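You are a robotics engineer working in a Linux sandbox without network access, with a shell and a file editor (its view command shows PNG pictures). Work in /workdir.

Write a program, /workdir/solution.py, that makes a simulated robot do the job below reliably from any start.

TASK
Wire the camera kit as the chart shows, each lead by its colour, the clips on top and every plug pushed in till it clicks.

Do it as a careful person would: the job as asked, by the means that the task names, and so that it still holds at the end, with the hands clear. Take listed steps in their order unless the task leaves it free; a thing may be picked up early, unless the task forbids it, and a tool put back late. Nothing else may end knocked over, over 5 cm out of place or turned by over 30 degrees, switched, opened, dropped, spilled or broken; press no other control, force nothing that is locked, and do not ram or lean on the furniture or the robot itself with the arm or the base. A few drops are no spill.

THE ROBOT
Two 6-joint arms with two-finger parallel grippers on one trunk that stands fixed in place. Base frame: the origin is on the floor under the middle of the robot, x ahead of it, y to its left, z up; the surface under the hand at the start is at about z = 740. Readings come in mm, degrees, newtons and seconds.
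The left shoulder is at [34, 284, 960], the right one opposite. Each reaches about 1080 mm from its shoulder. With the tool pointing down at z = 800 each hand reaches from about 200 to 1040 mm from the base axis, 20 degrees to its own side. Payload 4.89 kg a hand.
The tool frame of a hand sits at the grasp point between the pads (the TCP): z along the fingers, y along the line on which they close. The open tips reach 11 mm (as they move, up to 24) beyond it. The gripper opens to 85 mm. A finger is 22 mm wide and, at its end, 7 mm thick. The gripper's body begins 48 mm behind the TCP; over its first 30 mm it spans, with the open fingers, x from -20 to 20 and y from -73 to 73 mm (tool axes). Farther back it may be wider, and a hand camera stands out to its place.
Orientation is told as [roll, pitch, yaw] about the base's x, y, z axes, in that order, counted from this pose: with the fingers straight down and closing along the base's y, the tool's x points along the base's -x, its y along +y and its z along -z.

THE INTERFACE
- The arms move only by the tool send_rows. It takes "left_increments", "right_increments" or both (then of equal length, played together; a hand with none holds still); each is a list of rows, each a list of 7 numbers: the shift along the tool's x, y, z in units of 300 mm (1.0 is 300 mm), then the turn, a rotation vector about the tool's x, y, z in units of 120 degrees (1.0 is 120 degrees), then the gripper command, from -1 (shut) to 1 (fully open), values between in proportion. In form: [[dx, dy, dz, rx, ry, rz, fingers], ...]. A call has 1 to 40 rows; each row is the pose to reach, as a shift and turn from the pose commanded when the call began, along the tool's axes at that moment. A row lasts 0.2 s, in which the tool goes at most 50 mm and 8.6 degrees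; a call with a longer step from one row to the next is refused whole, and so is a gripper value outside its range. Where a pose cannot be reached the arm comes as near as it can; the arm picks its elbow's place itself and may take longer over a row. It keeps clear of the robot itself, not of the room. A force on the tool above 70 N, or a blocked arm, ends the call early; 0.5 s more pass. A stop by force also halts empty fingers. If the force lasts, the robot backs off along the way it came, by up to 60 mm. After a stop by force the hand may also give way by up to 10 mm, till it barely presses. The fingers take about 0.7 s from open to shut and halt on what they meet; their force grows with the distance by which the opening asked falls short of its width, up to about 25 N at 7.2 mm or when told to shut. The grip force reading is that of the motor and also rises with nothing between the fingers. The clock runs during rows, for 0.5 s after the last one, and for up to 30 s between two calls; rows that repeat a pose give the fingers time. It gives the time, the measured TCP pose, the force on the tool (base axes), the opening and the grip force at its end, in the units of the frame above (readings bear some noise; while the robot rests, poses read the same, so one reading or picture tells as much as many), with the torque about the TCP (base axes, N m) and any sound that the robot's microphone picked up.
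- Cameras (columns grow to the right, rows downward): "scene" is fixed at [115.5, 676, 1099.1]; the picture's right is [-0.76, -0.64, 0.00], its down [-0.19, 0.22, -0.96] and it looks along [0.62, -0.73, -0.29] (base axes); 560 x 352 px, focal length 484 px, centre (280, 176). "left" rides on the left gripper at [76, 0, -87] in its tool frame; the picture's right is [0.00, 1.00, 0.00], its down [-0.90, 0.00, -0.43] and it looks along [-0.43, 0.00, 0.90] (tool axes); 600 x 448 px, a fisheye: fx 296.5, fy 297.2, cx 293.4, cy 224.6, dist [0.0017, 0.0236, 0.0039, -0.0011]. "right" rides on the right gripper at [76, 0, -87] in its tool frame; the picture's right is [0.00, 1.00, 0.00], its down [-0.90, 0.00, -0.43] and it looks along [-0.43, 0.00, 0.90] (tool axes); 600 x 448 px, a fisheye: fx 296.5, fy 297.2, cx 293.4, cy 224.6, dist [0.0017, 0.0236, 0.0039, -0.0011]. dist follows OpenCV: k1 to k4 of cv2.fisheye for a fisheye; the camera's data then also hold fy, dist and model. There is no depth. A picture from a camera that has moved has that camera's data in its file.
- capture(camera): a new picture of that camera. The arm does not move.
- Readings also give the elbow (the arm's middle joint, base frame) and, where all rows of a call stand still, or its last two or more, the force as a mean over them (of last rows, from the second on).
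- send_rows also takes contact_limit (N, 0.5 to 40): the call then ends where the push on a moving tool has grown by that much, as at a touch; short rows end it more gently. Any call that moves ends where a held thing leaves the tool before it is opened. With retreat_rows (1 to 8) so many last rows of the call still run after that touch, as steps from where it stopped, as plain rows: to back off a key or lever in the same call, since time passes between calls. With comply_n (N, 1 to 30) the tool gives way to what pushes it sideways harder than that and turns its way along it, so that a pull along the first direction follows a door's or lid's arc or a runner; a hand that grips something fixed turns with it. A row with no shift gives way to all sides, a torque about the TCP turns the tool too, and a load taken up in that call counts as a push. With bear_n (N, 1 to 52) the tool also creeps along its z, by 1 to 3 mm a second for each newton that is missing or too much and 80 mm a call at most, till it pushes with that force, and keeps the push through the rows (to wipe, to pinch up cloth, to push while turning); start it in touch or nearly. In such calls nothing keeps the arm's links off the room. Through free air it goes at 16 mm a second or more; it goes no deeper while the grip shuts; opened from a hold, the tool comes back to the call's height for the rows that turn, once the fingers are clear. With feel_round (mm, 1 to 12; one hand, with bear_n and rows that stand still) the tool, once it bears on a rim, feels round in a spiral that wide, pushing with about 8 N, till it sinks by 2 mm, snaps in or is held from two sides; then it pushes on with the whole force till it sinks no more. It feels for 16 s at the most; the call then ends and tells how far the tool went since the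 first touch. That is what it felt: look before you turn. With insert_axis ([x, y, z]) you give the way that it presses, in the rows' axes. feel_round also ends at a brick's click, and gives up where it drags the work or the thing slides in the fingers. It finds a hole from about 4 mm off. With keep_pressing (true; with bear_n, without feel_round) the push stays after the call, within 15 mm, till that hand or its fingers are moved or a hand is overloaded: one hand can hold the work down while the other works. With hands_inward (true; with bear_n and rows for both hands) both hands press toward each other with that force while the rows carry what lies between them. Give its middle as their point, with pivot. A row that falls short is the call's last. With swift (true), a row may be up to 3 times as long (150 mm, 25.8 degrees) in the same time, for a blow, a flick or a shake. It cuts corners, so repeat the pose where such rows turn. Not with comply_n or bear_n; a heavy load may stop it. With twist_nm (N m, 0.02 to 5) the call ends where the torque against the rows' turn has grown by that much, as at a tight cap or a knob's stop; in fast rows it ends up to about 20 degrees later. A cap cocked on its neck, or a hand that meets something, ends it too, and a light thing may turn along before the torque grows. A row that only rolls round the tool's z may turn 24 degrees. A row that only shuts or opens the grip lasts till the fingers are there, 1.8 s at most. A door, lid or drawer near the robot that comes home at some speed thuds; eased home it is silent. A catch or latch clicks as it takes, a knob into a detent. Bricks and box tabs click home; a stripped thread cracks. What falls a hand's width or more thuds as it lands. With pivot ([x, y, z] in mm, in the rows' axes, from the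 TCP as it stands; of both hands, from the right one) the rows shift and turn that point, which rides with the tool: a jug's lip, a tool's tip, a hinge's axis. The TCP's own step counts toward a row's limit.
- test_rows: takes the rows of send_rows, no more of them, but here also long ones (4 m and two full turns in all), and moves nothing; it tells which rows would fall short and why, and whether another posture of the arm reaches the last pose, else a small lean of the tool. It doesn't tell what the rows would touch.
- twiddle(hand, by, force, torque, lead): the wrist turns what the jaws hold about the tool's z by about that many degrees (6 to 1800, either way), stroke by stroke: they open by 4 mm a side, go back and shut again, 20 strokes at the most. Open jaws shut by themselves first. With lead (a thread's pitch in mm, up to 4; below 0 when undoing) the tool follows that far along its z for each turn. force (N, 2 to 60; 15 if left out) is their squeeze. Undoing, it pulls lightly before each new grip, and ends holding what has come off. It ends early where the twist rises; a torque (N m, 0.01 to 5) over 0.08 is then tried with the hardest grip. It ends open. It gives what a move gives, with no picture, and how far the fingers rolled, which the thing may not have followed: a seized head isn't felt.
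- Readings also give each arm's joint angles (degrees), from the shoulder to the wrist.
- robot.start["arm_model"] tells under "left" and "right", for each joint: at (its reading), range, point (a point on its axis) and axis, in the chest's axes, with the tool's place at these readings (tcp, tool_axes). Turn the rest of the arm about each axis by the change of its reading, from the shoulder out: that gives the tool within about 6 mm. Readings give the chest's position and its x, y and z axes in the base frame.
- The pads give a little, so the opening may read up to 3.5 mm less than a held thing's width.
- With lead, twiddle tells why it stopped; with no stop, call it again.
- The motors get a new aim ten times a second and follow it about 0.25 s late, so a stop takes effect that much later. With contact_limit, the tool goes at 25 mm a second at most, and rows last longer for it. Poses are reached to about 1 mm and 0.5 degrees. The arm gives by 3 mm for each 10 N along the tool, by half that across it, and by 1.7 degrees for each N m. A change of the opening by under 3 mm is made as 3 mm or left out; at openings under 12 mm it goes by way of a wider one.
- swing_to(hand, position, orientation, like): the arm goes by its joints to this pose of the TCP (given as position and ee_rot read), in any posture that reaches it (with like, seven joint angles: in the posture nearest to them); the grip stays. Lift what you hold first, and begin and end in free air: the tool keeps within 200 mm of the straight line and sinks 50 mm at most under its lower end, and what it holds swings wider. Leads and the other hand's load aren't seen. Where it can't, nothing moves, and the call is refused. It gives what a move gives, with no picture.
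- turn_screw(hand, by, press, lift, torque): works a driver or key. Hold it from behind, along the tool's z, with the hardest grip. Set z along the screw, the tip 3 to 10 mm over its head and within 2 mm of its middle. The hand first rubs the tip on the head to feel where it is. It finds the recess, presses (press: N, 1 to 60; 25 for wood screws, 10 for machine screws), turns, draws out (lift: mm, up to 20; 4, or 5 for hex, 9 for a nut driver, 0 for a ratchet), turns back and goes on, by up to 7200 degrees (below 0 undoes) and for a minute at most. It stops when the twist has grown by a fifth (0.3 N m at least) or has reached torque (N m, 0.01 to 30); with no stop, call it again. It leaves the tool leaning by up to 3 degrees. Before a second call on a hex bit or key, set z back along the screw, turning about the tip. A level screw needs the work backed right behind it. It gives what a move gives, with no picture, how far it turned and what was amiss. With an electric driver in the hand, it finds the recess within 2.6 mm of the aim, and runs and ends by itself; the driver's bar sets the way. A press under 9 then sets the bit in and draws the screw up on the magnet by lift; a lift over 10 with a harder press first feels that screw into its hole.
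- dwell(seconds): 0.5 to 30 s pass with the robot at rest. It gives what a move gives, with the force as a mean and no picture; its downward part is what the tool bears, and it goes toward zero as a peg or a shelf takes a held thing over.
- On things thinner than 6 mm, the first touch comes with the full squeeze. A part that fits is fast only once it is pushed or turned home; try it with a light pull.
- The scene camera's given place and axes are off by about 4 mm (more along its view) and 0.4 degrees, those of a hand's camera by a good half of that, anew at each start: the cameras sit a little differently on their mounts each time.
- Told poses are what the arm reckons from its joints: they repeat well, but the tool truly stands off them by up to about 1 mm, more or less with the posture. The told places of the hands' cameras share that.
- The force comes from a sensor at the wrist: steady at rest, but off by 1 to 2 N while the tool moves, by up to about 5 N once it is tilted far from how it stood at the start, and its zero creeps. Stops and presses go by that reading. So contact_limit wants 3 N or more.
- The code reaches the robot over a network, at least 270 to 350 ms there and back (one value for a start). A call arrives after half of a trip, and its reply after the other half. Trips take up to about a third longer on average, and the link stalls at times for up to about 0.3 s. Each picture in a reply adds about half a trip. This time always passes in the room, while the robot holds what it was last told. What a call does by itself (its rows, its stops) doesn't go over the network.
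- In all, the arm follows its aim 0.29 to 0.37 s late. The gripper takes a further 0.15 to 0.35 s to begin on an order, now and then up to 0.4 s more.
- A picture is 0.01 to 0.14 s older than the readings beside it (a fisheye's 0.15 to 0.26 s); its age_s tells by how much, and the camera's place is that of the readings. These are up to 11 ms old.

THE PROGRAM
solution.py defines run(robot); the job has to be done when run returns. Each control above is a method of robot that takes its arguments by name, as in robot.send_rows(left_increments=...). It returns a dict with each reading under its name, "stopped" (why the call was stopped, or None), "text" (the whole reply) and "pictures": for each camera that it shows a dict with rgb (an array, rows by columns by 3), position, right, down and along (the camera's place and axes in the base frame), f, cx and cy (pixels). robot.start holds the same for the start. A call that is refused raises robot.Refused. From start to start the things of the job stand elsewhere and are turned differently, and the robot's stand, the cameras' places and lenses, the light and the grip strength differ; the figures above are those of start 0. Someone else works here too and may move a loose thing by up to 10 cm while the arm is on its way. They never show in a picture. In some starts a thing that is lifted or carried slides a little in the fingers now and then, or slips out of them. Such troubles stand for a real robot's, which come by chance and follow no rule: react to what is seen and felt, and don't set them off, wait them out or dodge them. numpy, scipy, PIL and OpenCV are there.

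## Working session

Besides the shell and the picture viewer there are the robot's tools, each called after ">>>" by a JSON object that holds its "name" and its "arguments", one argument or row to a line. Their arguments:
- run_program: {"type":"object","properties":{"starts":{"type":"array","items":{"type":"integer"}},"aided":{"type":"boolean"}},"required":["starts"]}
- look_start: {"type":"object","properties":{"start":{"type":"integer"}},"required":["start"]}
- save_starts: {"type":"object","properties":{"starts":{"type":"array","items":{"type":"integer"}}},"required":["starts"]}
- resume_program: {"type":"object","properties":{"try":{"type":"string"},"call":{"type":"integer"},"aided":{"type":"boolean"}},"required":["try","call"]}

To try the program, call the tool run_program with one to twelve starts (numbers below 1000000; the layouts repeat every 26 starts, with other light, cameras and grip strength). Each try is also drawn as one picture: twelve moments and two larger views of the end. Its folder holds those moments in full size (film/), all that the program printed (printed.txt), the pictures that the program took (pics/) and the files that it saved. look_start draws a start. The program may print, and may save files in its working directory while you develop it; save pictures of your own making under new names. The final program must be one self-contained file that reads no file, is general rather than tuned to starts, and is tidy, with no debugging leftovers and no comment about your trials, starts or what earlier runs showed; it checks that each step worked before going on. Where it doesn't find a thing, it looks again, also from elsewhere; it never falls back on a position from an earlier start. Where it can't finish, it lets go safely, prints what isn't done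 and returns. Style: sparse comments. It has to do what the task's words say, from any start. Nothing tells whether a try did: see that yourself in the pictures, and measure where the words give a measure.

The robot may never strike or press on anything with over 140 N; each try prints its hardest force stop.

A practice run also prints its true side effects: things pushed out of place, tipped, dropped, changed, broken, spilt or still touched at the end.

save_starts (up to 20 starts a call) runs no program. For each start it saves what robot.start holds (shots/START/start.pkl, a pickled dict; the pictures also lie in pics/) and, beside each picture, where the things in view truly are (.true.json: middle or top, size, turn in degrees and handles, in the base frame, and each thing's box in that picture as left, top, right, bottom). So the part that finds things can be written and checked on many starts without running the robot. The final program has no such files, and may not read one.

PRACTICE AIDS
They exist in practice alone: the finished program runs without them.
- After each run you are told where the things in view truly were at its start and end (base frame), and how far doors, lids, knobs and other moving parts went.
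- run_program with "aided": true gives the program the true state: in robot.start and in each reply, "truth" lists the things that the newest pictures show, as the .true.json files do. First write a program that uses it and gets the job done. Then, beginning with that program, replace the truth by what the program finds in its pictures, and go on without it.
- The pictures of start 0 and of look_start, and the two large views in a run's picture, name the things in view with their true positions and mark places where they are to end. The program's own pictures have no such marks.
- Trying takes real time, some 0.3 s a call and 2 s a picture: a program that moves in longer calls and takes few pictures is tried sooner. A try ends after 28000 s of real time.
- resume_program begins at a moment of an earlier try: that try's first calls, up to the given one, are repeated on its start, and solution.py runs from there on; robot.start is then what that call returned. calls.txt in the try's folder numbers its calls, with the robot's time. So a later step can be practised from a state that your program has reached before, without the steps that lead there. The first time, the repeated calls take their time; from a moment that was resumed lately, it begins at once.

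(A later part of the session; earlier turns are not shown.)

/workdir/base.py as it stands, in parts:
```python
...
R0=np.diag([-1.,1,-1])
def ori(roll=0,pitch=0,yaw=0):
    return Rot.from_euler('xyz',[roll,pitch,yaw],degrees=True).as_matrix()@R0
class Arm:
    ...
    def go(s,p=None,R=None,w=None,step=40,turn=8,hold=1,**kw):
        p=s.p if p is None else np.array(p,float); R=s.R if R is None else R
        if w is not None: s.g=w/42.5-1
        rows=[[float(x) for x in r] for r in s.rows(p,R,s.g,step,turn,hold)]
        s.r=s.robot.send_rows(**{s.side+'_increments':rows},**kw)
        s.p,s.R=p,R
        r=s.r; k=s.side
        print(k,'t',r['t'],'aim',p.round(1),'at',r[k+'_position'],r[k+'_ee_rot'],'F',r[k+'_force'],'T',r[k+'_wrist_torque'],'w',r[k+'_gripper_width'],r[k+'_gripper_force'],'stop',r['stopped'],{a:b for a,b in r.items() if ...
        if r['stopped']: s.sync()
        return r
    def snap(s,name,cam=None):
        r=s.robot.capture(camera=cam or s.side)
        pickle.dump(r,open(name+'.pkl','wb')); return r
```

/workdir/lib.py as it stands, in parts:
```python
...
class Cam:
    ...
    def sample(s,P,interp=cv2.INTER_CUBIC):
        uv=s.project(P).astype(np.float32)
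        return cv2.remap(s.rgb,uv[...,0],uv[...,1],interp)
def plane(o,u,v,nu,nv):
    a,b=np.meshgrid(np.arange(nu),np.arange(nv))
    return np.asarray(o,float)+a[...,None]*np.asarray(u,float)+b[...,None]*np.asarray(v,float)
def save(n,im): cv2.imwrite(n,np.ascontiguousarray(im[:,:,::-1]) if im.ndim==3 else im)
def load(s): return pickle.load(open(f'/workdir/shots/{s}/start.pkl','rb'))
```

View /workdir/v/a.png

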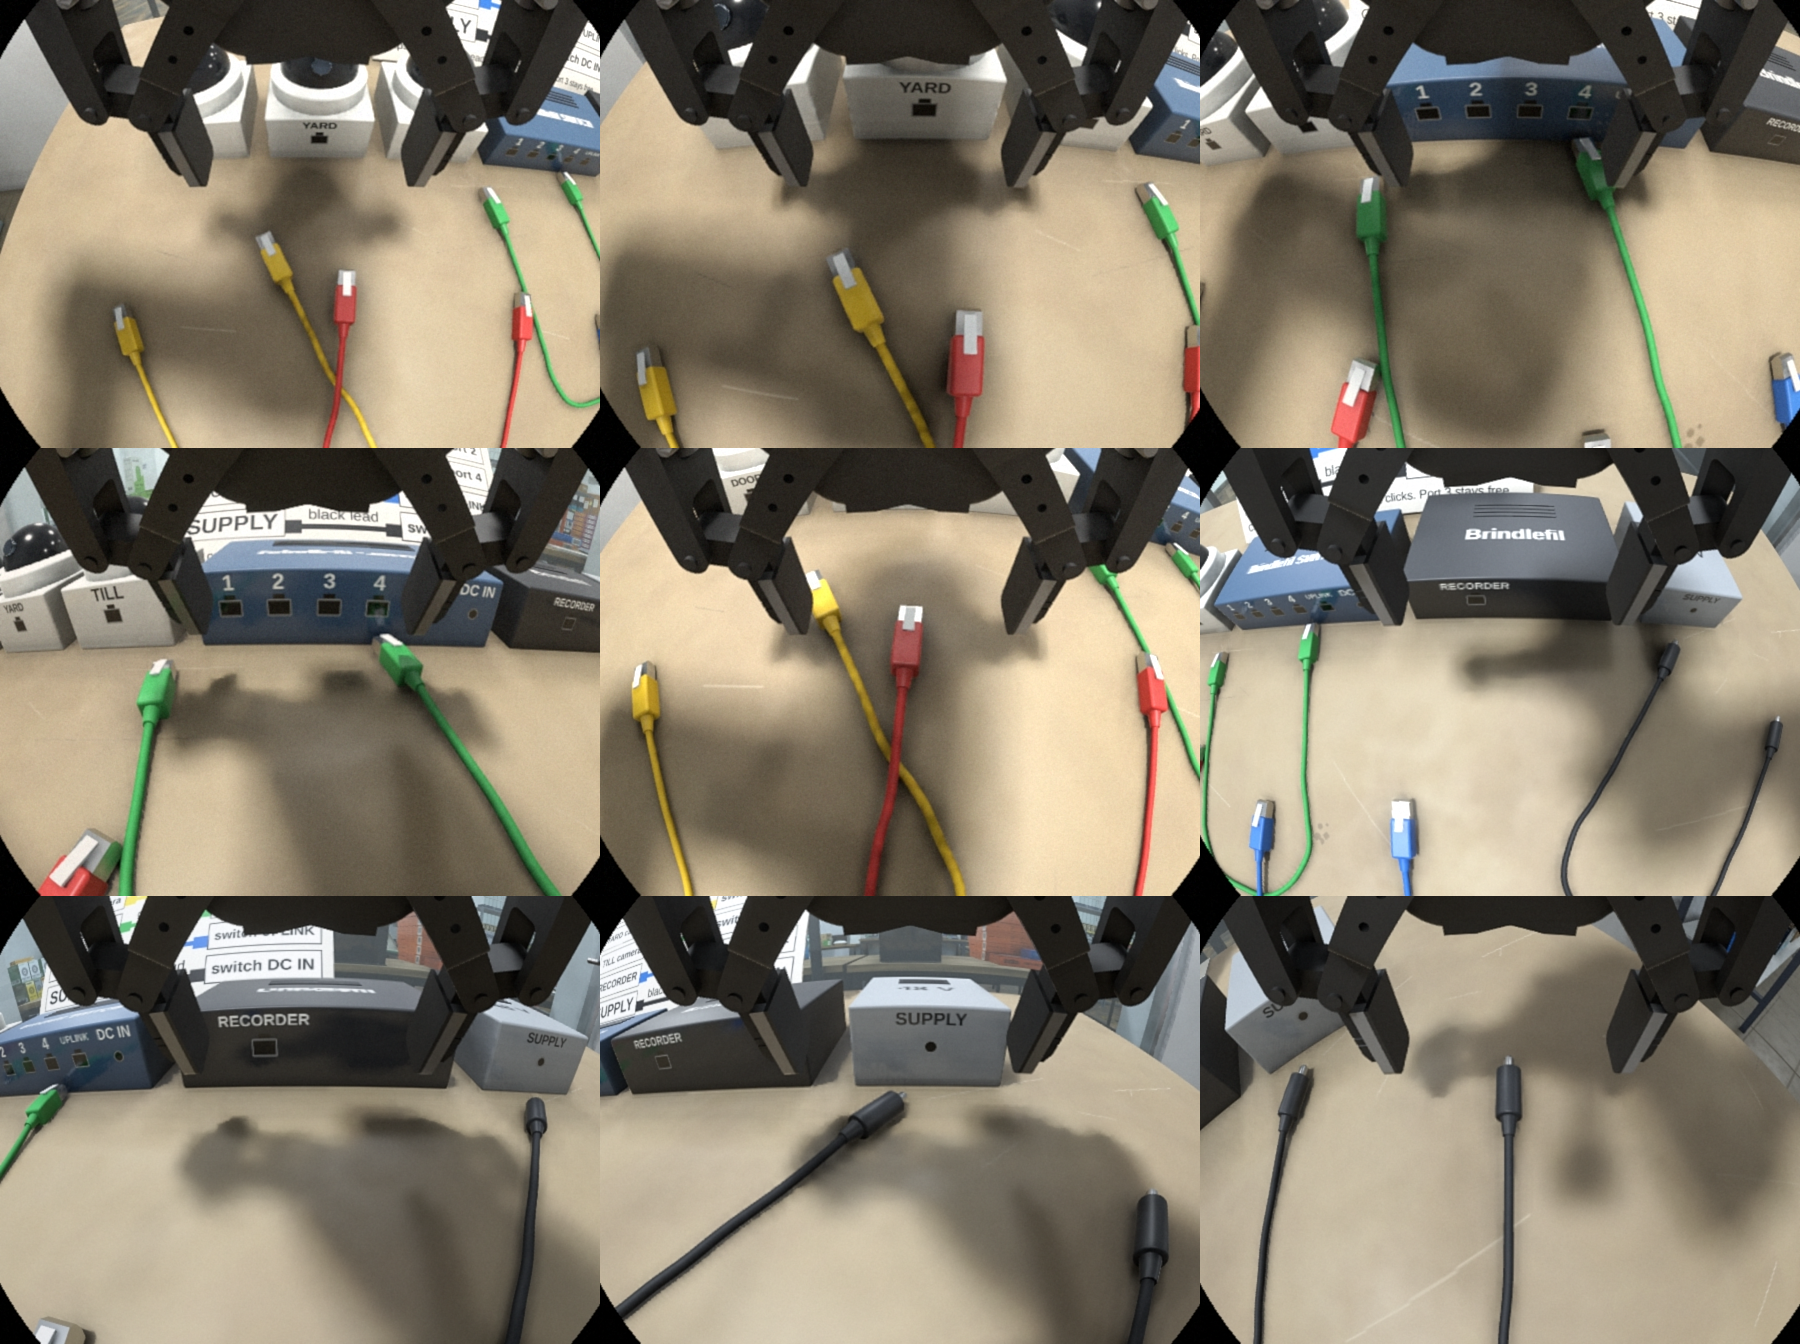

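```bash
cd /workdir; cat >> lib.py <<'E'
def pk(path): return pickle.load(open(path,'rb'))
def camof(path):
    r=pk(path); return Cam(list(r['pictures'].values())[0] if 'pictures' in r else r)
def grid(im,u0,du,v0,dv,step,col=(255,0,255)):
    im=im.copy(); h,w=im.shape[:2]
    for u in np.arange(np.ceil(min(u0,u0+du*w)/step)*step,max(u0,u0+du*w),step):
        c=int(round((u-u0)/du)); cv2.line(im,(c,h-8),(c,h),col); cv2.line(im,(c,0),(c,5),col); cv2.putText(im,f'{u:.0f}',(c-10,h-10),0,.33,col)
    for v in np.arange(np.ceil(min(v0,v0+dv*h)/step)*step,max(v0,v0+dv*h),step):
        c=int(round((v-v0)/dv)); cv2.line(im,(0,c),(8,c),col); cv2.line(im,(w-8,c),(w,c),col); cv2.putText(im,f'{v:.0f}',(10,c+3),0,.33,col)
    return im
E
python3 - <<'E'
from lib import *
D='runs/004_start0/'
out=[]
X=829
for n,y0 in (('a0',360),('a1',360),('a2',130),('a3',130),('a5',-80),('a6',-80),('a7',-220)):
    c=camof(D+n+'.pkl'); s=.3
    im=c.sample(plane([X,y0,800],[0,-s,0],[0,0,-s],900,240))
    im=(255*(im/255.)**.6).astype(np.uint8)
    out.append(grid(im,y0,-s,800,-s,10))
out.append(out[0]*0)
save('v/a.png',np.vstack([np.hstack(out[i:i+2]) for i in (0,2,4,6)]))
E
```

```text
(no output)
```

View /workdir/v/a.png

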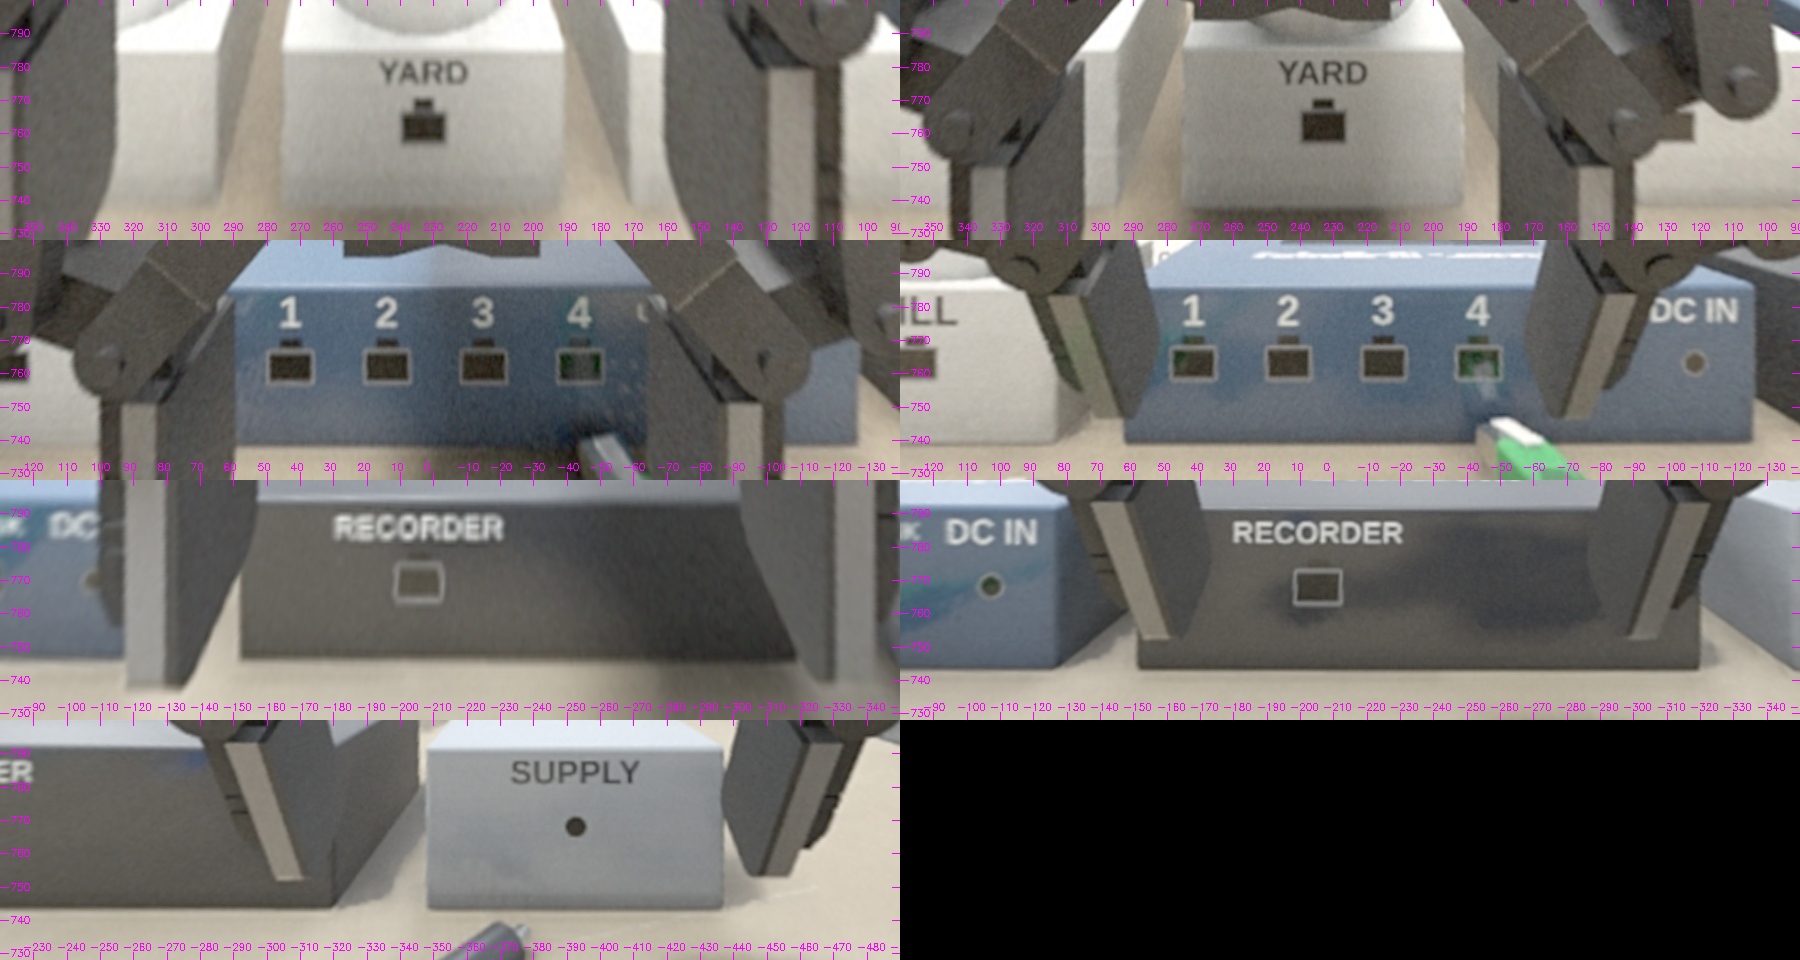

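```bash
cd /workdir; python3 - <<'E'
from lib import *
D='runs/004_start0/'
out=[]
for n,c0,yaw,z in (('a1',(701,219),-5,752),('a4',(701,219),-5,752),('a1',(731,268),27,751),('a0',(731,268),27,751),('a8',(716,-468),-36,748),('a7',(716,-468),-36,748)):
    c=camof(D+n+'.pkl'); s=.125
    f=np.array([np.cos(np.radians(yaw)),np.sin(np.radians(yaw)),0]); l=np.array([-f[1],f[0],0])
    im=c.sample(plane(np.array([*c0,z])+35*f+18*l,-s*l,-s*f,288,640))
    im=(255*(im/255.)**.7).astype(np.uint8)
    out.append(grid(im,18,-s,35,-s,5))
save('v/a.png',np.hstack(out))
E
```

```text
(no output)
```

View /workdir/v/a.png

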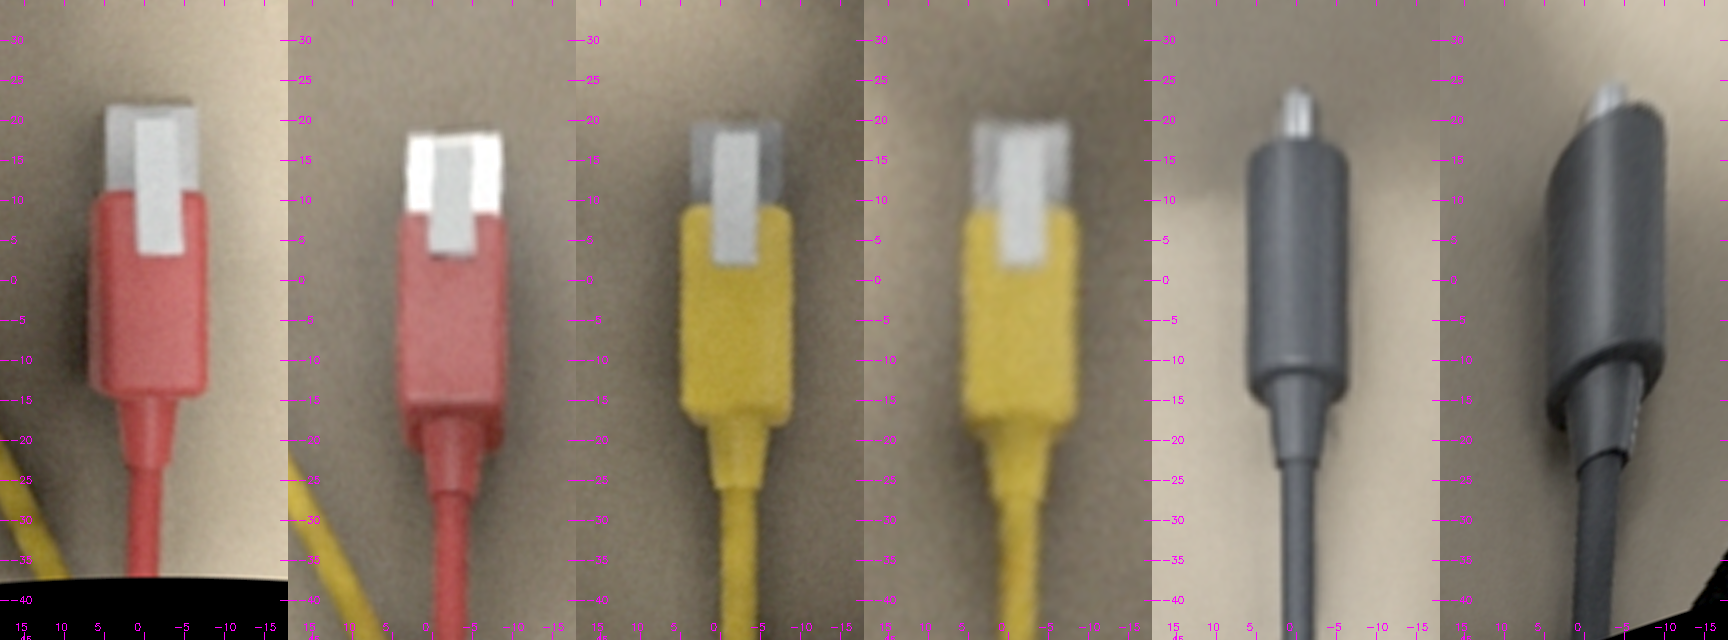

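```bash
cd /workdir; cat base.py > solution.py; cat >> solution.py <<'E'
def run(robot):
    L=Arm(robot,'left')
    L.go([760,400,800],ori())
    for w in (30,22,13,0):
        L.go([760,400,775],ori(),w=w,hold=5); L.snap(f'w{w}')
        r=L.go([760,400,745],step=2,contact_limit=4); print(r['text'][:0])
        r=robot.dwell(seconds=0.5); print(r['left_position'],r['left_force'])
        L.go([760,400,775],ori())
    f=np.array([np.cos(np.radians(27)),np.sin(np.radians(27)),0])
    g=np.array([670,380,0])-3*f
    L.go(g+[0,0,800],ori(0,0,27),w=30); L.snap('b0')
    L.go(g+[0,0,765],step=10); L.snap('b1')
    L.go(w=0,hold=0); L.snap('b2')
    L.go(g+[0,0,790],step=10); L.snap('b3')
    L.go([780,235,783],ori(),step=20); L.snap('b4')
    L.go([798,235,783],ori(),step=20); L.snap('b5')
E
```

```text
(no output)
```

>>> {"name": "run_program", "arguments": {
  "starts": [0],
  "aided": true
}}

```text
start 0: the program ran to its end; ended at 50 s after 33 calls; force stops 0; side effects: ck yellow lead a is still touched; picture: runs/005_start0/film.png
truly, at the start (base frame, mm): red lead middle [562.0, 169.0, 743.0]; red plug middle [701.0, 219.0, 747.0], turned -95.0 degrees; red plug middle [674.0, 71.0, 746.0], turned -104.0 degrees; yellow lead middle [586.0, 266.0, 744.0]; yellow plug middle [670.0, 380.0, 746.0], turned -63.0 degrees; yellow plug middle [731.0, 268.0, 746.0], turned -63.0 degrees; green lead middle [664.0, -15.0, 743.0]; green plug middle [775.0, 74.0, 746.0], turned -78.0 degrees; green plug middle [803.0, -51.0, 746.0], turned -78.0 degrees; blue lead middle [523.0, -109.0, 743.0]; blue plug middle [641.0, -40.0, 747.0], turned -89.0 degrees; blue plug middle [660.0, -162.0, 746.0], turned -86.0 degrees; black lead middle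 [651.0, -342.0, 743.0]; black plug middle [791.0, -365.0, 746.0], turned -126.0 degrees; black plug middle [716.0, -468.0, 746.0], turned -126.0 degrees
truly, at the end (base frame, mm): red lead middle [563.0, 169.0, 743.0]; red plug middle [701.0, 219.0, 747.0], turned -95.0 degrees; red plug middle [674.0, 71.0, 746.0], turned -104.0 degrees; yellow lead middle [647.0, 247.0, 747.0]; yellow plug middle [801.0, 235.0, 764.0], turned -90.0 degrees; yellow plug middle [731.0, 268.0, 746.0], turned -64.0 degrees; green lead middle [664.0, -15.0, 743.0]; green plug middle [775.0, 74.0, 746.0], turned -78.0 degrees; green plug middle [803.0, -51.0, 746.0], turned -78.0 degrees; blue lead middle [523.0, -109.0, 743.0]; blue plug middle [641.0, -40.0, 747.0], turned -89.0 degrees; blue plug middle [660.0, -162.0, 746.0], turned -86.0 degrees; black lead middle [651.0, -342.0, 743.0]; black plug middle [791.0, -365.0, 746.0], turned -126.0 degrees; black plug middle [716.0, -468.0, 746.0], turned -126.0 degrees; wiring chart middle [1084.0, -48.0, 873.0], turned -90.0 degrees
.03] w 22.5 0.1 stop None {} []
left t 21.5 aim [760. 400. 775.] at [760.1, 400.1, 775.3] [0.0, 0.1, 0.0] F [-0.2, -0.2, -0.7] T [0.04, -0.04, -0.02] w 13.2 0.1 stop None {} []
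left t 24.3 aim [760. 400. 745.] at [759.9, 400.0, 764.3] [0.0, 0.1, 0.0] F [0.1, 0.1, 0.8] T [-0.01, -0.02, -0.01] w 13.2 0.1 stop stopped in row 8 (left hand): the force on the tool changed by as much as was asked; the commanded pose now lies on the row's line, as far along as the tool got {'stopped in row 8 (left hand)': "the force on the tool changed by as much as was asked; the commanded pose now lies on the row's line, as far along as the tool got"} []

[759.9, 400.0, 764.3] [0.2, 0.5, -0.1]
left t 27.0 aim [760. 400. 775.] at [759.9, 400.3, 775.3] [0.0, 0.1, 0.0] F [0.1, 0.2, -0.4] T [-0.03, 0.0, -0.02] w 13.2 0.1 stop None {} []
left t 29.6 aim [760. 400. 775.] at [759.8, 400.2, 775.2] [-0.1, -0.4, 0.0] F [-0.3, 0.1, -0.6] T [-0.02, -0.07, -0.01] w 0.0 18.3 stop None {} []
left t 32.5 aim [760. 400. 745.] at [760.3, 400.1, 764.5] [-0.1, -0.4, 0.0] F [0.4, -0.1, 0.0] T [-0.04, 0.0, 0.02] w 0.0 18.4 stop stopped in row 8 (left hand): the force on the tool changed by as much as was asked; the commanded pose now lies on the row's line, as far along as the tool got {'stopped in row 8 (left hand)': "the force on the tool changed by as much as was asked; the commanded pose now lies on the row's line, as far along as the tool got"} []

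[760.2, 400.1, 764.5] [0.1, 0.0, -0.3]
left t 35.2 aim [760. 400. 775.] at [760.1, 400.1, 774.4] [0.3, -0.1, 0.0] F [0.3, 0.0, -0.7] T [0.02, 0.02, -0.01] w 0.0 18.6 stop None {} []
left t 37.2 aim [667.3 378.6 800. ] at [667.3, 378.3, 799.7] [0.0, -0.3, 27.1] F [0.6, 0.4, -0.5] T [-0.02, 0.09, -0.04] w 30.0 0.0 stop None {} []
left t 39.6 aim [667.3 378.6 765. ] at [667.4, 378.5, 765.1] [0.1, -0.2, 27.0] F [0.0, 0.5, 0.5] T [-0.04, -0.03, -0.01] w 30.0 0.1 stop None {} []
left t 41.9 aim [667.3 378.6 765. ] at [667.5, 378.6, 765.1] [0.1, -0.2, 27.0] F [0.0, 0.5, 0.6] T [-0.05, -0.02, -0.01] w 14.1 24.8 stop None {} []
left t 44.1 aim [667.3 378.6 790. ] at [667.3, 378.5, 789.7] [0.1, -0.2, 27.0] F [-0.4, 0.3, -0.8] T [-0.04, -0.06, -0.04] w 14.1 24.6 stop None {} []
left t 47.8 aim [780. 235. 783.] at [780.2, 234.7, 782.4] [-0.1, 0.0, 0.0] F [0.0, 0.2, 0.0] T [-0.05, -0.01, 0.0] w 14.1 25.0 stop None {} []
left t 49.7 aim [798. 235. 783.] at [797.8, 234.8, 782.2] [-0.1, 0.0, 0.0] F [-0.2, 0.5, 0.3] T [-0.08, -0.06, -0.01] w 14.1 24.6 stop None {} []
```

```bash
cd /workdir; grep -v "^left t" runs/005_start0/printed.txt | head -20; grep "745" runs/005_start0/printed.txt | cut -c1-150; cat > show.py <<'E'
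import sys
from lib import *
def show(files,cols=3,crop=None,z=1,out='v/a.png',gam=1):
    ims=[]
    for f in files:
        c=camof(f); im=c.rgb[::-1,::-1] if c.k is not None else c.rgb
        if crop: im=im[crop[1]:crop[3],crop[0]:crop[2]]
        im=cv2.resize(np.ascontiguousarray(im),None,fx=z,fy=z,interpolation=cv2.INTER_CUBIC if z>=1 else cv2.INTER_AREA)
        im=(255*(im/255.)**gam).astype(np.uint8)
        cv2.putText(im,f.split('/')[-1][:-4],(3,14),0,.5,(255,0,255)); ims.append(im)
    h=max(i.shape[0] for i in ims); w=max(i.shape[1] for i in ims)
    ims=[np.pad(i,((0,h-i.shape[0]),(0,w-i.shape[1]),(0,0))) for i in ims]
    while len(ims)%cols: ims.append(ims[0]*0)
    save(out,np.vstack([np.hstack(ims[i:i+cols]) for i in range(0,len(ims),cols)]))
E
python3 -c "
from show import *
show(['runs/005_start0/'+n+'.pkl' for n in 'w30 w0 b1 b2 b4 b5'.split()],3,(190,20,420,300),2.4,gam=.6)"
```

```text
[759.7, 399.9, 763.7] [0.2, 0.3, 0.3]

[759.8, 399.9, 764.4] [-0.6, 0.1, -0.2]

[759.9, 400.0, 764.3] [0.2, 0.5, -0.1]

[760.2, 400.1, 764.5] [0.1, 0.0, -0.3]
left t 8.1 aim [760. 400. 745.] at [759.8, 399.9, 763.6] [0.0, 0.1, 0.0] F [-0.1, 0.2, 0.7] T [0.0, -0.06, -0.01] w 30.4 0.1 stop stopped in row 9 (le
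left t 16.2 aim [760. 400. 745.] at [759.9, 399.9, 764.4] [0.0, 0.1, 0.0] F [-0.4, -0.1, 0.3] T [0.02, -0.1, -0.02] w 22.5 0.0 stop stopped in row 8 (
left t 24.3 aim [760. 400. 745.] at [759.9, 400.0, 764.3] [0.0, 0.1, 0.0] F [0.1, 0.1, 0.8] T [-0.01, -0.02, -0.01] w 13.2 0.1 stop stopped in row 8 (
left t 32.5 aim [760. 400. 745.] at [760.3, 400.1, 764.5] [-0.1, -0.4, 0.0] F [0.4, -0.1, 0.0] T [-0.04, 0.0, 0.02] w 0.0 18.4 stop stopped in row 8 (
```

View /workdir/v/a.png

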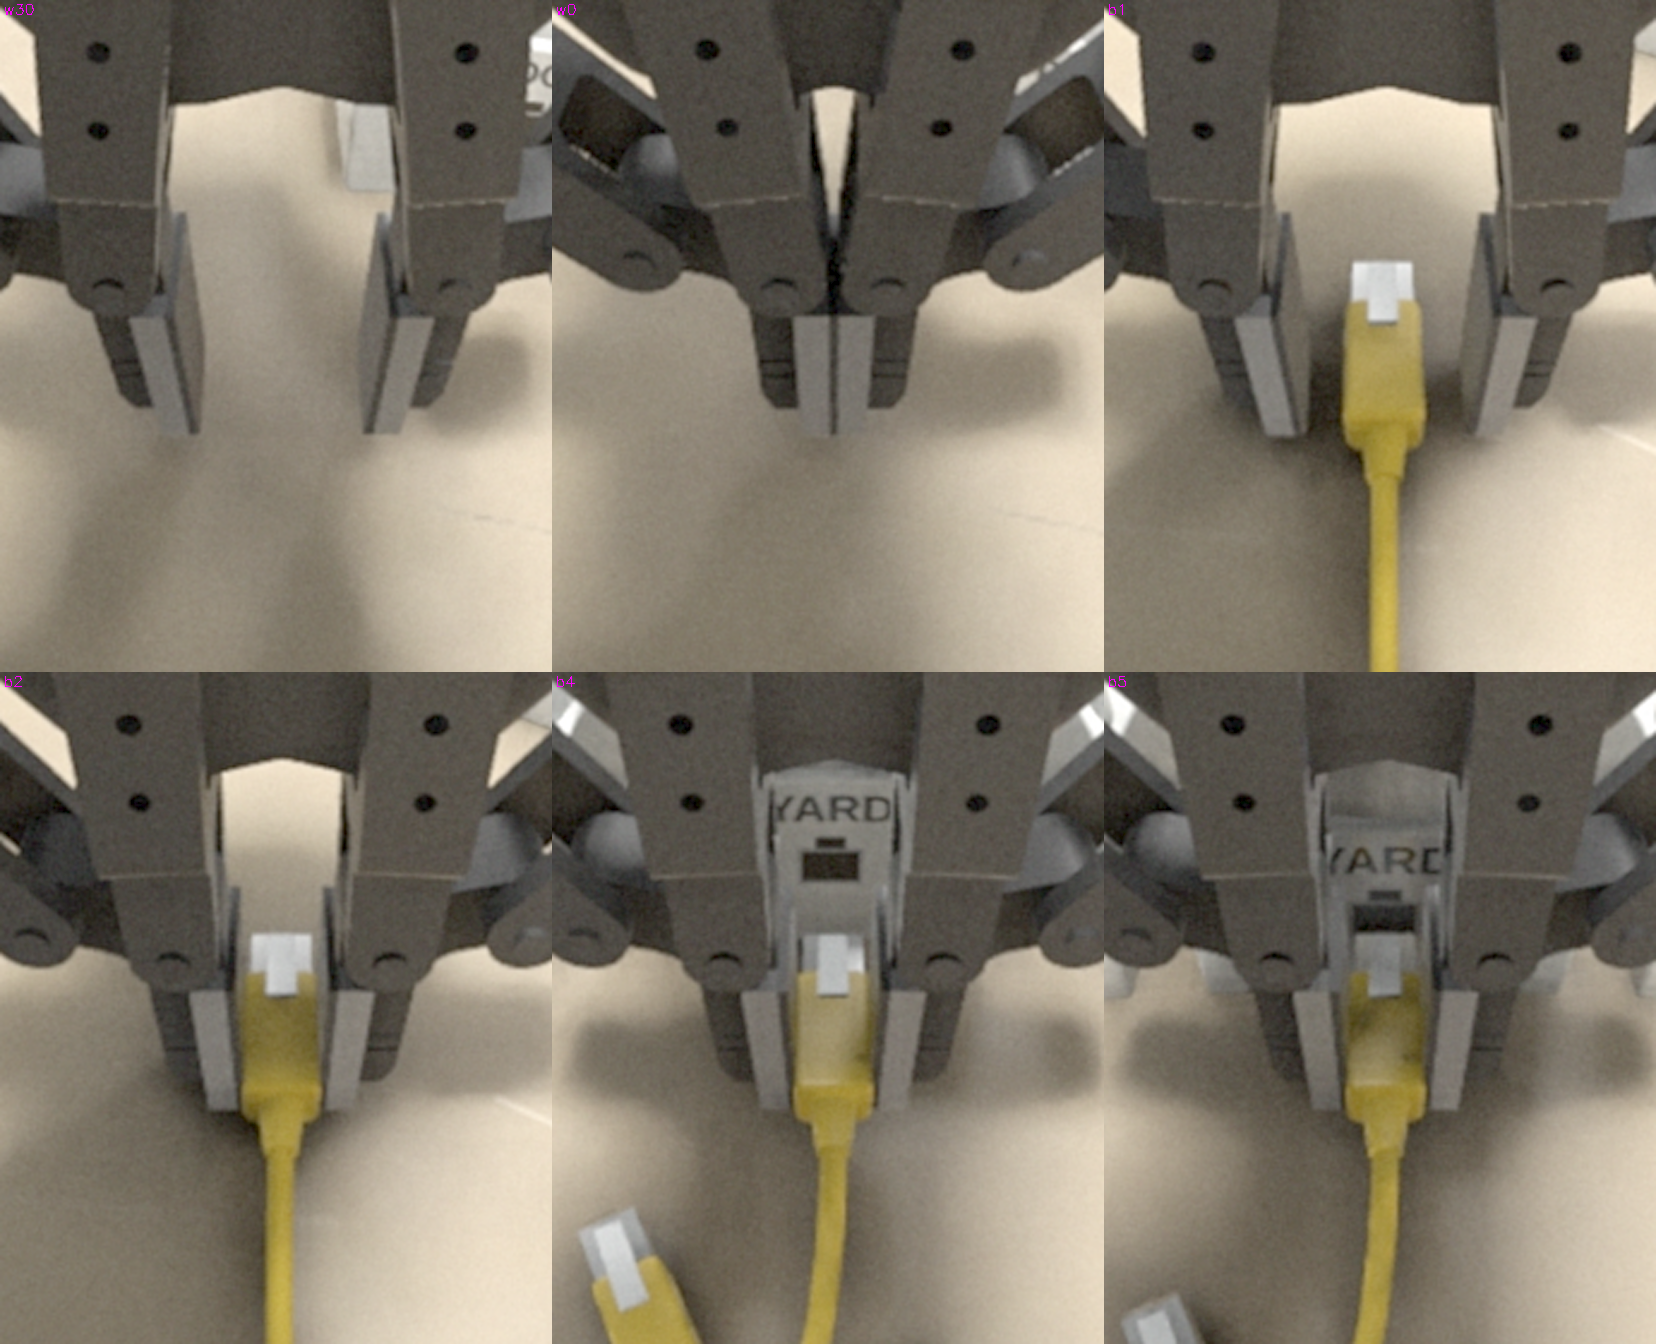

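```bash
cd /workdir; sed -i "s/'stop',r\['stopped'\],{a:b for a,b in r.items() if not a.startswith(('left','right','chest'))/'stop',(r['stopped'] or '')[:50],{a:b for a,b in r.items() if not a.startswith(('left','right','chest','stopped'))/" base.py; cat base.py > solution.py; cat >> solution.py <<'E'
def run(robot):
    L=Arm(robot,'left'); L.g=-1; L.p=np.array([798,235,783.]); L.R=ori()
    for x in np.arange(800,824,1.5):
        r=L.go([x,235,783],hold=2)
        if abs(r['left_force'][0])>35: break
    print(r['text'])
    L.snap('c0')
    for k in range(6):
        r=L.go(L.p-[1.5,0,0],hold=2)
        if r['left_force'][0]>8: break
    L.snap('c1')
E
```

```text
(no output)
```

>>> {"name": "resume_program", "arguments": {
  "try": "runs/005_start0",
  "call": 33,
  "aided": true
}}

```text
start 0: the program ran to its end; ended at 86 s after 24 calls; force stops 0; side effects: ck yellow lead a is still touched; picture: runs/006_start0/film.png
truly, at the start (base frame, mm): red lead middle [562.0, 169.0, 743.0]; red plug middle [701.0, 219.0, 747.0], turned -95.0 degrees; red plug middle [674.0, 71.0, 746.0], turned -104.0 degrees; yellow lead middle [586.0, 266.0, 744.0]; yellow plug middle [670.0, 380.0, 746.0], turned -63.0 degrees; yellow plug middle [731.0, 268.0, 746.0], turned -63.0 degrees; green lead middle [664.0, -15.0, 743.0]; green plug middle [775.0, 74.0, 746.0], turned -78.0 degrees; green plug middle [803.0, -51.0, 746.0], turned -78.0 degrees; blue lead middle [523.0, -109.0, 743.0]; blue plug middle [641.0, -40.0, 747.0], turned -89.0 degrees; blue plug middle [660.0, -162.0, 746.0], turned -86.0 degrees; black lead middle [651.0, -342.0, 743.0]; black plug middle [791.0, -365.0, 746.0], turned -126.0 degrees; black plug middle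 [716.0, -468.0, 746.0], turned -126.0 degrees
truly, at the end (base frame, mm): red lead middle [563.0, 169.0, 743.0]; red plug middle [701.0, 218.0, 747.0], turned -95.0 degrees; red plug middle [674.0, 71.0, 746.0], turned -104.0 degrees; yellow lead middle [657.0, 250.0, 747.0]; yellow plug middle [818.0, 235.0, 765.0], turned -90.0 degrees; yellow plug middle [731.0, 268.0, 746.0], turned -63.0 degrees; green lead middle [664.0, -15.0, 743.0]; green plug middle [775.0, 74.0, 746.0], turned -78.0 degrees; green plug middle [803.0, -51.0, 746.0], turned -78.0 degrees; blue lead middle [523.0, -109.0, 743.0]; blue plug middle [641.0, -40.0, 747.0], turned -89.0 degrees; blue plug middle [660.0, -162.0, 746.0], turned -86.0 degrees; black lead middle [651.0, -342.0, 743.0]; black plug middle [791.0, -365.0, 746.0], turned -126.0 degrees; black plug middle [716.0, -468.0, 746.0], turned -126.0 degrees; wiring chart middle [1084.0, -48.0, 873.0], turned -90.0 degrees
783.9] [0.0, 0.3, 0.0] F [-14.7, 2.2, 6.1] T [-0.03, -0.06, 0.01] w 14.1 24.9 stop  {} []
left t 69.3 aim [816.5 235.  783. ] at [813.7, 234.8, 783.8] [-0.1, 0.2, 0.0] F [-10.7, 0.5, 6.1] T [-0.05, -0.05, -0.02] w 14.1 25.2 stop  {} []
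left t 70.9 aim [818. 235. 783.] at [815.5, 234.6, 783.9] [0.0, 0.3, 0.0] F [-9.9, 1.8, 3.6] T [-0.05, 0.04, 0.0] w 14.1 25.0 stop  {'heard': 'snap'} []
left t 72.5 aim [819.5 235.  783. ] at [815.6, 234.7, 783.9] [-0.1, 0.4, -0.1] F [-13.6, 0.8, 5.9] T [-0.09, 0.03, -0.02] w 14.1 24.4 stop  {} []
left t 74.2 aim [821. 235. 783.] at [815.7, 234.7, 784.0] [-0.1, 0.6, 0.0] F [-18.4, 1.0, 6.9] T [-0.03, 0.14, 0.0] w 14.1 24.6 stop  {} []
left t 75.8 aim [822.5 235.  783. ] at [815.9, 234.6, 784.0] [0.0, 0.9, 0.0] F [-22.8, 1.9, 7.7] T [-0.05, 0.22, 0.0] w 14.1 24.6 stop  {} []
t: 75.8
left_position: [815.9, 234.6, 784.0]
left_ee_rot: [0.0, 0.9, 0.0]
left_force: [-22.8, 1.9, 7.7]
left_mean force: [-22.77, 1.83, 7.6]
left_wrist_torque: [-0.05, 0.22, 0.0]
left_gripper_width: 14.1
left_gripper_force: 24.6
left_joint angles: [3.8, 51.5, 0.0, 68.9, 119.4, 89.9, 3.8]
left_elbow: [391.1, 391.0, 1225.0]
right_position: [571.3, -291.6, 1063.2]
right_ee_rot: [0.0, -0.2, -0.3]
right_force: [-0.1, -0.4, -0.7]
right_mean force: [-0.1, -0.34, -0.59]
right_wrist_torque: [0.05, -0.01, -0.01]
right_gripper_width: 85.3
right_gripper_force: 0.1
right_joint angles: [-0.6, 3.5, 0.0, 98.2, 101.9, 90.0, -0.4]
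right_elbow: [86.0, -413.0, 1383.9]
left joints allow a turn about the tool's z of: [170.0, -170.0]
chest position: [-0.7, 0.1, 959.9]
chest axes: [[1.0, 0.0, 0.0007], [0.0, 1.0, 0.0], [-0.0007, 0.0, 1.0]]
left t 77.8 aim [821. 235. 783.] at [815.9, 234.7, 784.0] [0.0, 0.7, -0.1] F [-18.7, 1.3, 6.5] T [-0.04, 0.2, -0.02] w 14.1 25.4 stop  {} []
left t 79.4 aim [819.5 235.  783. ] at [815.8, 234.6, 783.9] [0.0, 0.6, 0.0] F [-16.5, 2.4, 6.3] T [-0.02, 0.14, 0.01] w 14.1 24.9 stop  {} []
left t 81.0 aim [818. 235. 783.] at [815.7, 234.6, 783.9] [0.0, 0.4, 0.0] F [-11.3, 2.0, 5.4] T [-0.05, 0.1, -0.01] w 14.1 24.7 stop  {} []
left t 82.6 aim [816.5 235.  783. ] at [815.7, 234.6, 783.8] [-0.1, 0.2, 0.0] F [-6.3, 1.0, 4.7] T [-0.06, 0.01, -0.01] w 14.1 25.2 stop  {} []
left t 84.2 aim [815. 235. 783.] at [815.5, 234.7, 783.7] [-0.1, 0.0, 0.0] F [-1.1, 0.5, 2.2] T [-0.08, -0.03, -0.03] w 14.1 24.4 stop  {} []
left t 85.8 aim [813.5 235.  783. ] at [815.4, 234.7, 783.7] [-0.1, -0.2, 0.0] F [2.8, -0.4, 0.9] T [-0.04, -0.11, -0.04] w 14.1 25.1 stop  {} []
```

```bash
cd /workdir; grep "^left t" runs/006_start0/printed.txt | head -13| cut -c8-150; python3 -c "
from show import *
show(['runs/006_start0/'+n+'.pkl' for n in 'c0 c1'.split()],2,(190,20,420,300),2,gam=.6)"
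```

```text
51.8 aim [800. 235. 783.] at [800.0, 234.6, 782.2] [-0.1, 0.0, 0.0] F [-0.1, 0.3, -0.5] T [-0.03, -0.01, 0.0] w 14.1 24.4 stop  {} []
53.4 aim [801.5 235.  783. ] at [801.5, 234.7, 782.0] [-0.1, 0.0, 0.0] F [-0.4, 0.2, -1.0] T [-0.01, -0.07, 0.0] w 14.1 24.9 stop  {} []
55.0 aim [803. 235. 783.] at [802.8, 234.6, 782.2] [-0.1, 0.0, 0.0] F [-0.4, 0.2, -0.6] T [-0.03, -0.06, 0.0] w 14.1 24.5 stop  {} []
56.5 aim [804.5 235.  783. ] at [803.8, 234.6, 782.8] [-0.1, 0.1, 0.0] F [-4.9, 0.2, 2.0] T [-0.05, 0.06, -0.01] w 14.1 24.5 stop  {} []
58.1 aim [806. 235. 783.] at [805.7, 235.0, 783.8] [-0.1, 0.0, 0.0] F [-4.3, 1.0, 2.3] T [-0.03, -0.08, -0.02] w 14.1 24.5 stop  {} []
59.7 aim [807.5 235.  783. ] at [806.2, 234.9, 783.8] [-0.1, 0.0, 0.0] F [-5.2, 0.7, 2.5] T [-0.01, -0.03, -0.03] w 14.1 24.7 stop  {} []
61.3 aim [809. 235. 783.] at [808.5, 234.9, 783.7] [-0.1, -0.1, 0.0] F [-3.3, 0.5, 2.2] T [0.04, -0.07, -0.01] w 14.1 25.1 stop  {} []
62.9 aim [810.5 235.  783. ] at [809.2, 235.0, 783.9] [-0.1, 0.0, -0.1] F [-6.9, -0.6, 3.3] T [-0.02, -0.14, -0.05] w 14.1 24.3 stop  {} []
64.5 aim [812. 235. 783.] at [810.0, 234.8, 783.7] [0.0, 0.2, 0.0] F [-9.4, 1.4, 3.3] T [-0.04, -0.08, -0.01] w 14.1 24.6 stop  {} []
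66.1 aim [813.5 235.  783. ] at [810.6, 234.8, 784.0] [-0.1, 0.3, -0.1] F [-11.9, 0.4, 3.7] T [-0.07, -0.06, -0.02] w 14.1 24.9 stop  {} []
67.7 aim [815. 235. 783.] at [811.2, 234.6, 783.9] [0.0, 0.3, 0.0] F [-14.7, 2.2, 6.1] T [-0.03, -0.06, 0.01] w 14.1 24.9 stop  {} []
69.3 aim [816.5 235.  783. ] at [813.7, 234.8, 783.8] [-0.1, 0.2, 0.0] F [-10.7, 0.5, 6.1] T [-0.05, -0.05, -0.02] w 14.1 25.2 stop  {} []
70.9 aim [818. 235. 783.] at [815.5, 234.6, 783.9] [0.0, 0.3, 0.0] F [-9.9, 1.8, 3.6] T [-0.05, 0.04, 0.0] w 14.1 25.0 stop  {'heard': 'snap'} 
```

View /workdir/v/a.png

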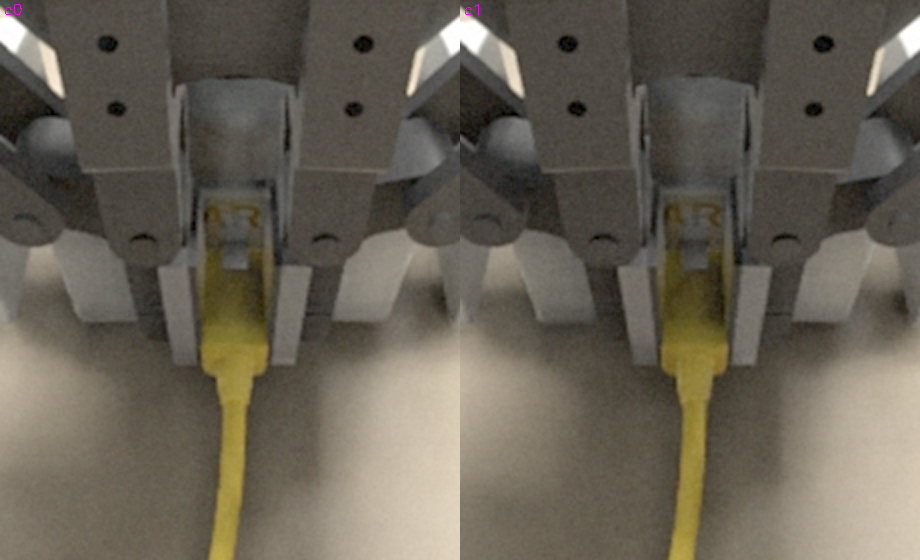

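```bash
cd /workdir; cat base.py > solution.py; cat >> solution.py <<'E'
def run(robot):
    import io,contextlib
    L=Arm(robot,'left'); L.g=-1; L.p=np.array([798,235,783.]); L.R=ori()
    for dy,dz,pi,ya in [(0,0,0,0),(1.5,0,0,0),(2.5,0,0,0),(3.5,0,0,0),(-1.5,0,0,0),(-2.5,0,0,0),(-3.5,0,0,0),(0,1.5,0,0),(0,2.5,0,0),(0,3.5,0,0),(0,-2.5,0,0),(0,-3.5,0,0),(0,0,6,0),(0,0,-6,0),(0,0,0,6)]:
        R=ori(0,pi,ya); tip=np.array([-27.5,0,18.5]); t0=np.array([798,235+dy,784.3+dz])+R0@tip
        with contextlib.redirect_stdout(io.StringIO()):
            L.go(t0-R@tip,R); p0=np.array(L.r['left_position'])
            r=L.go(L.p+[12,0,0],step=2,contact_limit=10)
            L.go(L.p-[12,0,0],step=5)
        print(dy,dz,pi,ya,p0,(r['left_position']-p0).round(1),r['left_force'],r['left_ee_rot'],bool(r['stopped']),r.get('heard'))
    L.go([798,235,783],ori()); L.snap('d0')
E
```

```text
(no output)
```

>>> {"name": "resume_program", "arguments": {
  "try": "runs/005_start0",
  "call": 33,
  "aided": true
}}

```text
start 0: the program ran to its end; ended at 133 s after 47 calls; force stops 0; side effects: ck yellow lead a is still touched; picture: runs/007_start0/film.png
truly, at the start (base frame, mm): red lead middle [562.0, 169.0, 743.0]; red plug middle [701.0, 219.0, 747.0], turned -95.0 degrees; red plug middle [674.0, 71.0, 746.0], turned -104.0 degrees; yellow lead middle [586.0, 266.0, 744.0]; yellow plug middle [670.0, 380.0, 746.0], turned -63.0 degrees; yellow plug middle [731.0, 268.0, 746.0], turned -63.0 degrees; green lead middle [664.0, -15.0, 743.0]; green plug middle [775.0, 74.0, 746.0], turned -78.0 degrees; green plug middle [803.0, -51.0, 746.0], turned -78.0 degrees; blue lead middle [523.0, -109.0, 743.0]; blue plug middle [641.0, -40.0, 747.0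], turned -89.0 degrees; blue plug middle [660.0, -162.0, 746.0], turned -86.0 degrees; black lead middle [651.0, -342.0, 743.0]; black plug middle [791.0, -365.0, 746.0], turned -126.0 degrees; black plug middle [716.0, -468.0, 746.0], turned -126.0 degrees
truly, at the end (base frame, mm): red lead middle [563.0, 169.0, 743.0]; red plug middle [701.0, 219.0, 747.0], turned -96.0 degrees; red plug middle [674.0, 71.0, 746.0], turned -104.0 degrees; yellow lead middle [649.0, 253.0, 747.0]; yellow plug middle [801.0, 235.0, 764.0], turned -90.0 degrees; yellow plug middle [732.0, 268.0, 746.0], turned -61.0 degrees; green lead middle [664.0, -15.0, 743.0]; green plug middle [775.0, 74.0, 746.0], turned -78.0 degrees; green plug middle [803.0, -51.0, 746.0], turned -78.0 degrees; blue lead middle [523.0, -109.0, 743.0]; blue plug middle [641.0, -40.0, 747.0], turned -89.0 degrees; blue plug middle [660.0, -162.0, 746.0], turned -86.0 degrees; black lead middle [651.0, -342.0, 743.0]; black plug middle [791.0, -365.0, 746.0], turned -126.0 degrees; black plug middle [716.0, -468.0, 746.0], turned -126.0 degrees; wiring chart middle [1084.0, -48.0, 873.0], turned -90.0 degrees
0 0 0 0 [797.6 234.9 783.8] [11.5 -0.1  0.5] [-5.3, 1.0, 2.8] [0.0, 0.0, 0.0] False None
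1.5 0 0 0 [798.3 236.6 783.8] [10.5 -1.3  0.5] [-5.2, -1.8, 2.6] [-0.2, 0.0, -0.2] False None
2.5 0 0 0 [798.1 237.6 783.8] [ 4.4 -0.5 -0.1] [-1.4, 0.3, -1.0] [-0.1, 0.4, 0.0] True None
3.5 0 0 0 [797.9 238.7 784.8] [ 4.5  0.1 -0.3] [-1.5, -0.2, -0.7] [0.3, 0.3, 0.1] True None
-1.5 0 0 0 [797.9 233.8 784. ] [10.6  0.7  0.3] [-4.6, 3.3, 0.0] [0.0, -0.5, 0.2] False None
-2.5 0 0 0 [798.2 232.3 783.9] [ 3.8  0.1 -0.1] [-1.6, 1.1, -0.8] [-0.2, -0.7, 0.1] True None
-3.5 0 0 0 [798.3 231.7 784.2] [4.  0.  0.6] [-1.4, 0.8, -0.9] [0.2, 0.2, 0.0] True None
0 1.5 0 0 [798.1 234.7 785.4] [10.7  0.1 -0.9] [-3.5, 0.3, -1.3] [-0.1, 0.1, 0.0] False None
0 2.5 0 0 [798.4 234.9 786.6] [10.5  0.  -1.5] [-4.5, 0.0, -1.3] [-0.2, 0.2, -0.1] False None
0 3.5 0 0 [798.2 234.9 787.3] [10.4  0.1 -1.8] [-4.7, 0.2, -3.8] [-0.1, 0.3, -0.1] False None
0 -2.5 0 0 [798.7 234.8 781.4] [ 3.9  0.3 -0.1] [-1.4, 0.3, -0.6] [-0.1, 0.4, 0.0] True None
0 -3.5 0 0 [797.9 234.8 781.3] [ 4.5 -0.3 -0.2] [-1.5, 0.5, -1.2] [-0.2, -0.3, 0.0] True None
0 0 6 0 [799.7 235.4 787.2] [ 9.1 -0.3  0.7] [-1.2, 0.6, 0.3] [-0.1, 6.0, 0.0] True None
0 0 -6 0 [796.5 234.8 780.9] [6.1 0.  1.2] [-0.5, 0.8, 0.7] [0.1, -6.2, 0.0] True None
0 0 0 6 [797.4 232.7 783.6] [ 7.  -0.2  0.6] [-0.4, 1.1, 0.0] [0.0, 0.6, 6.1] True None
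left t 132.3 aim [798. 235. 783.] at [798.1, 234.5, 782.8] [-0.1, -0.1, 0.2] F [-0.1, 0.0, 0.0] T [0.01, -0.05, -0.03] w 14.1 24.2 stop  {} []
```

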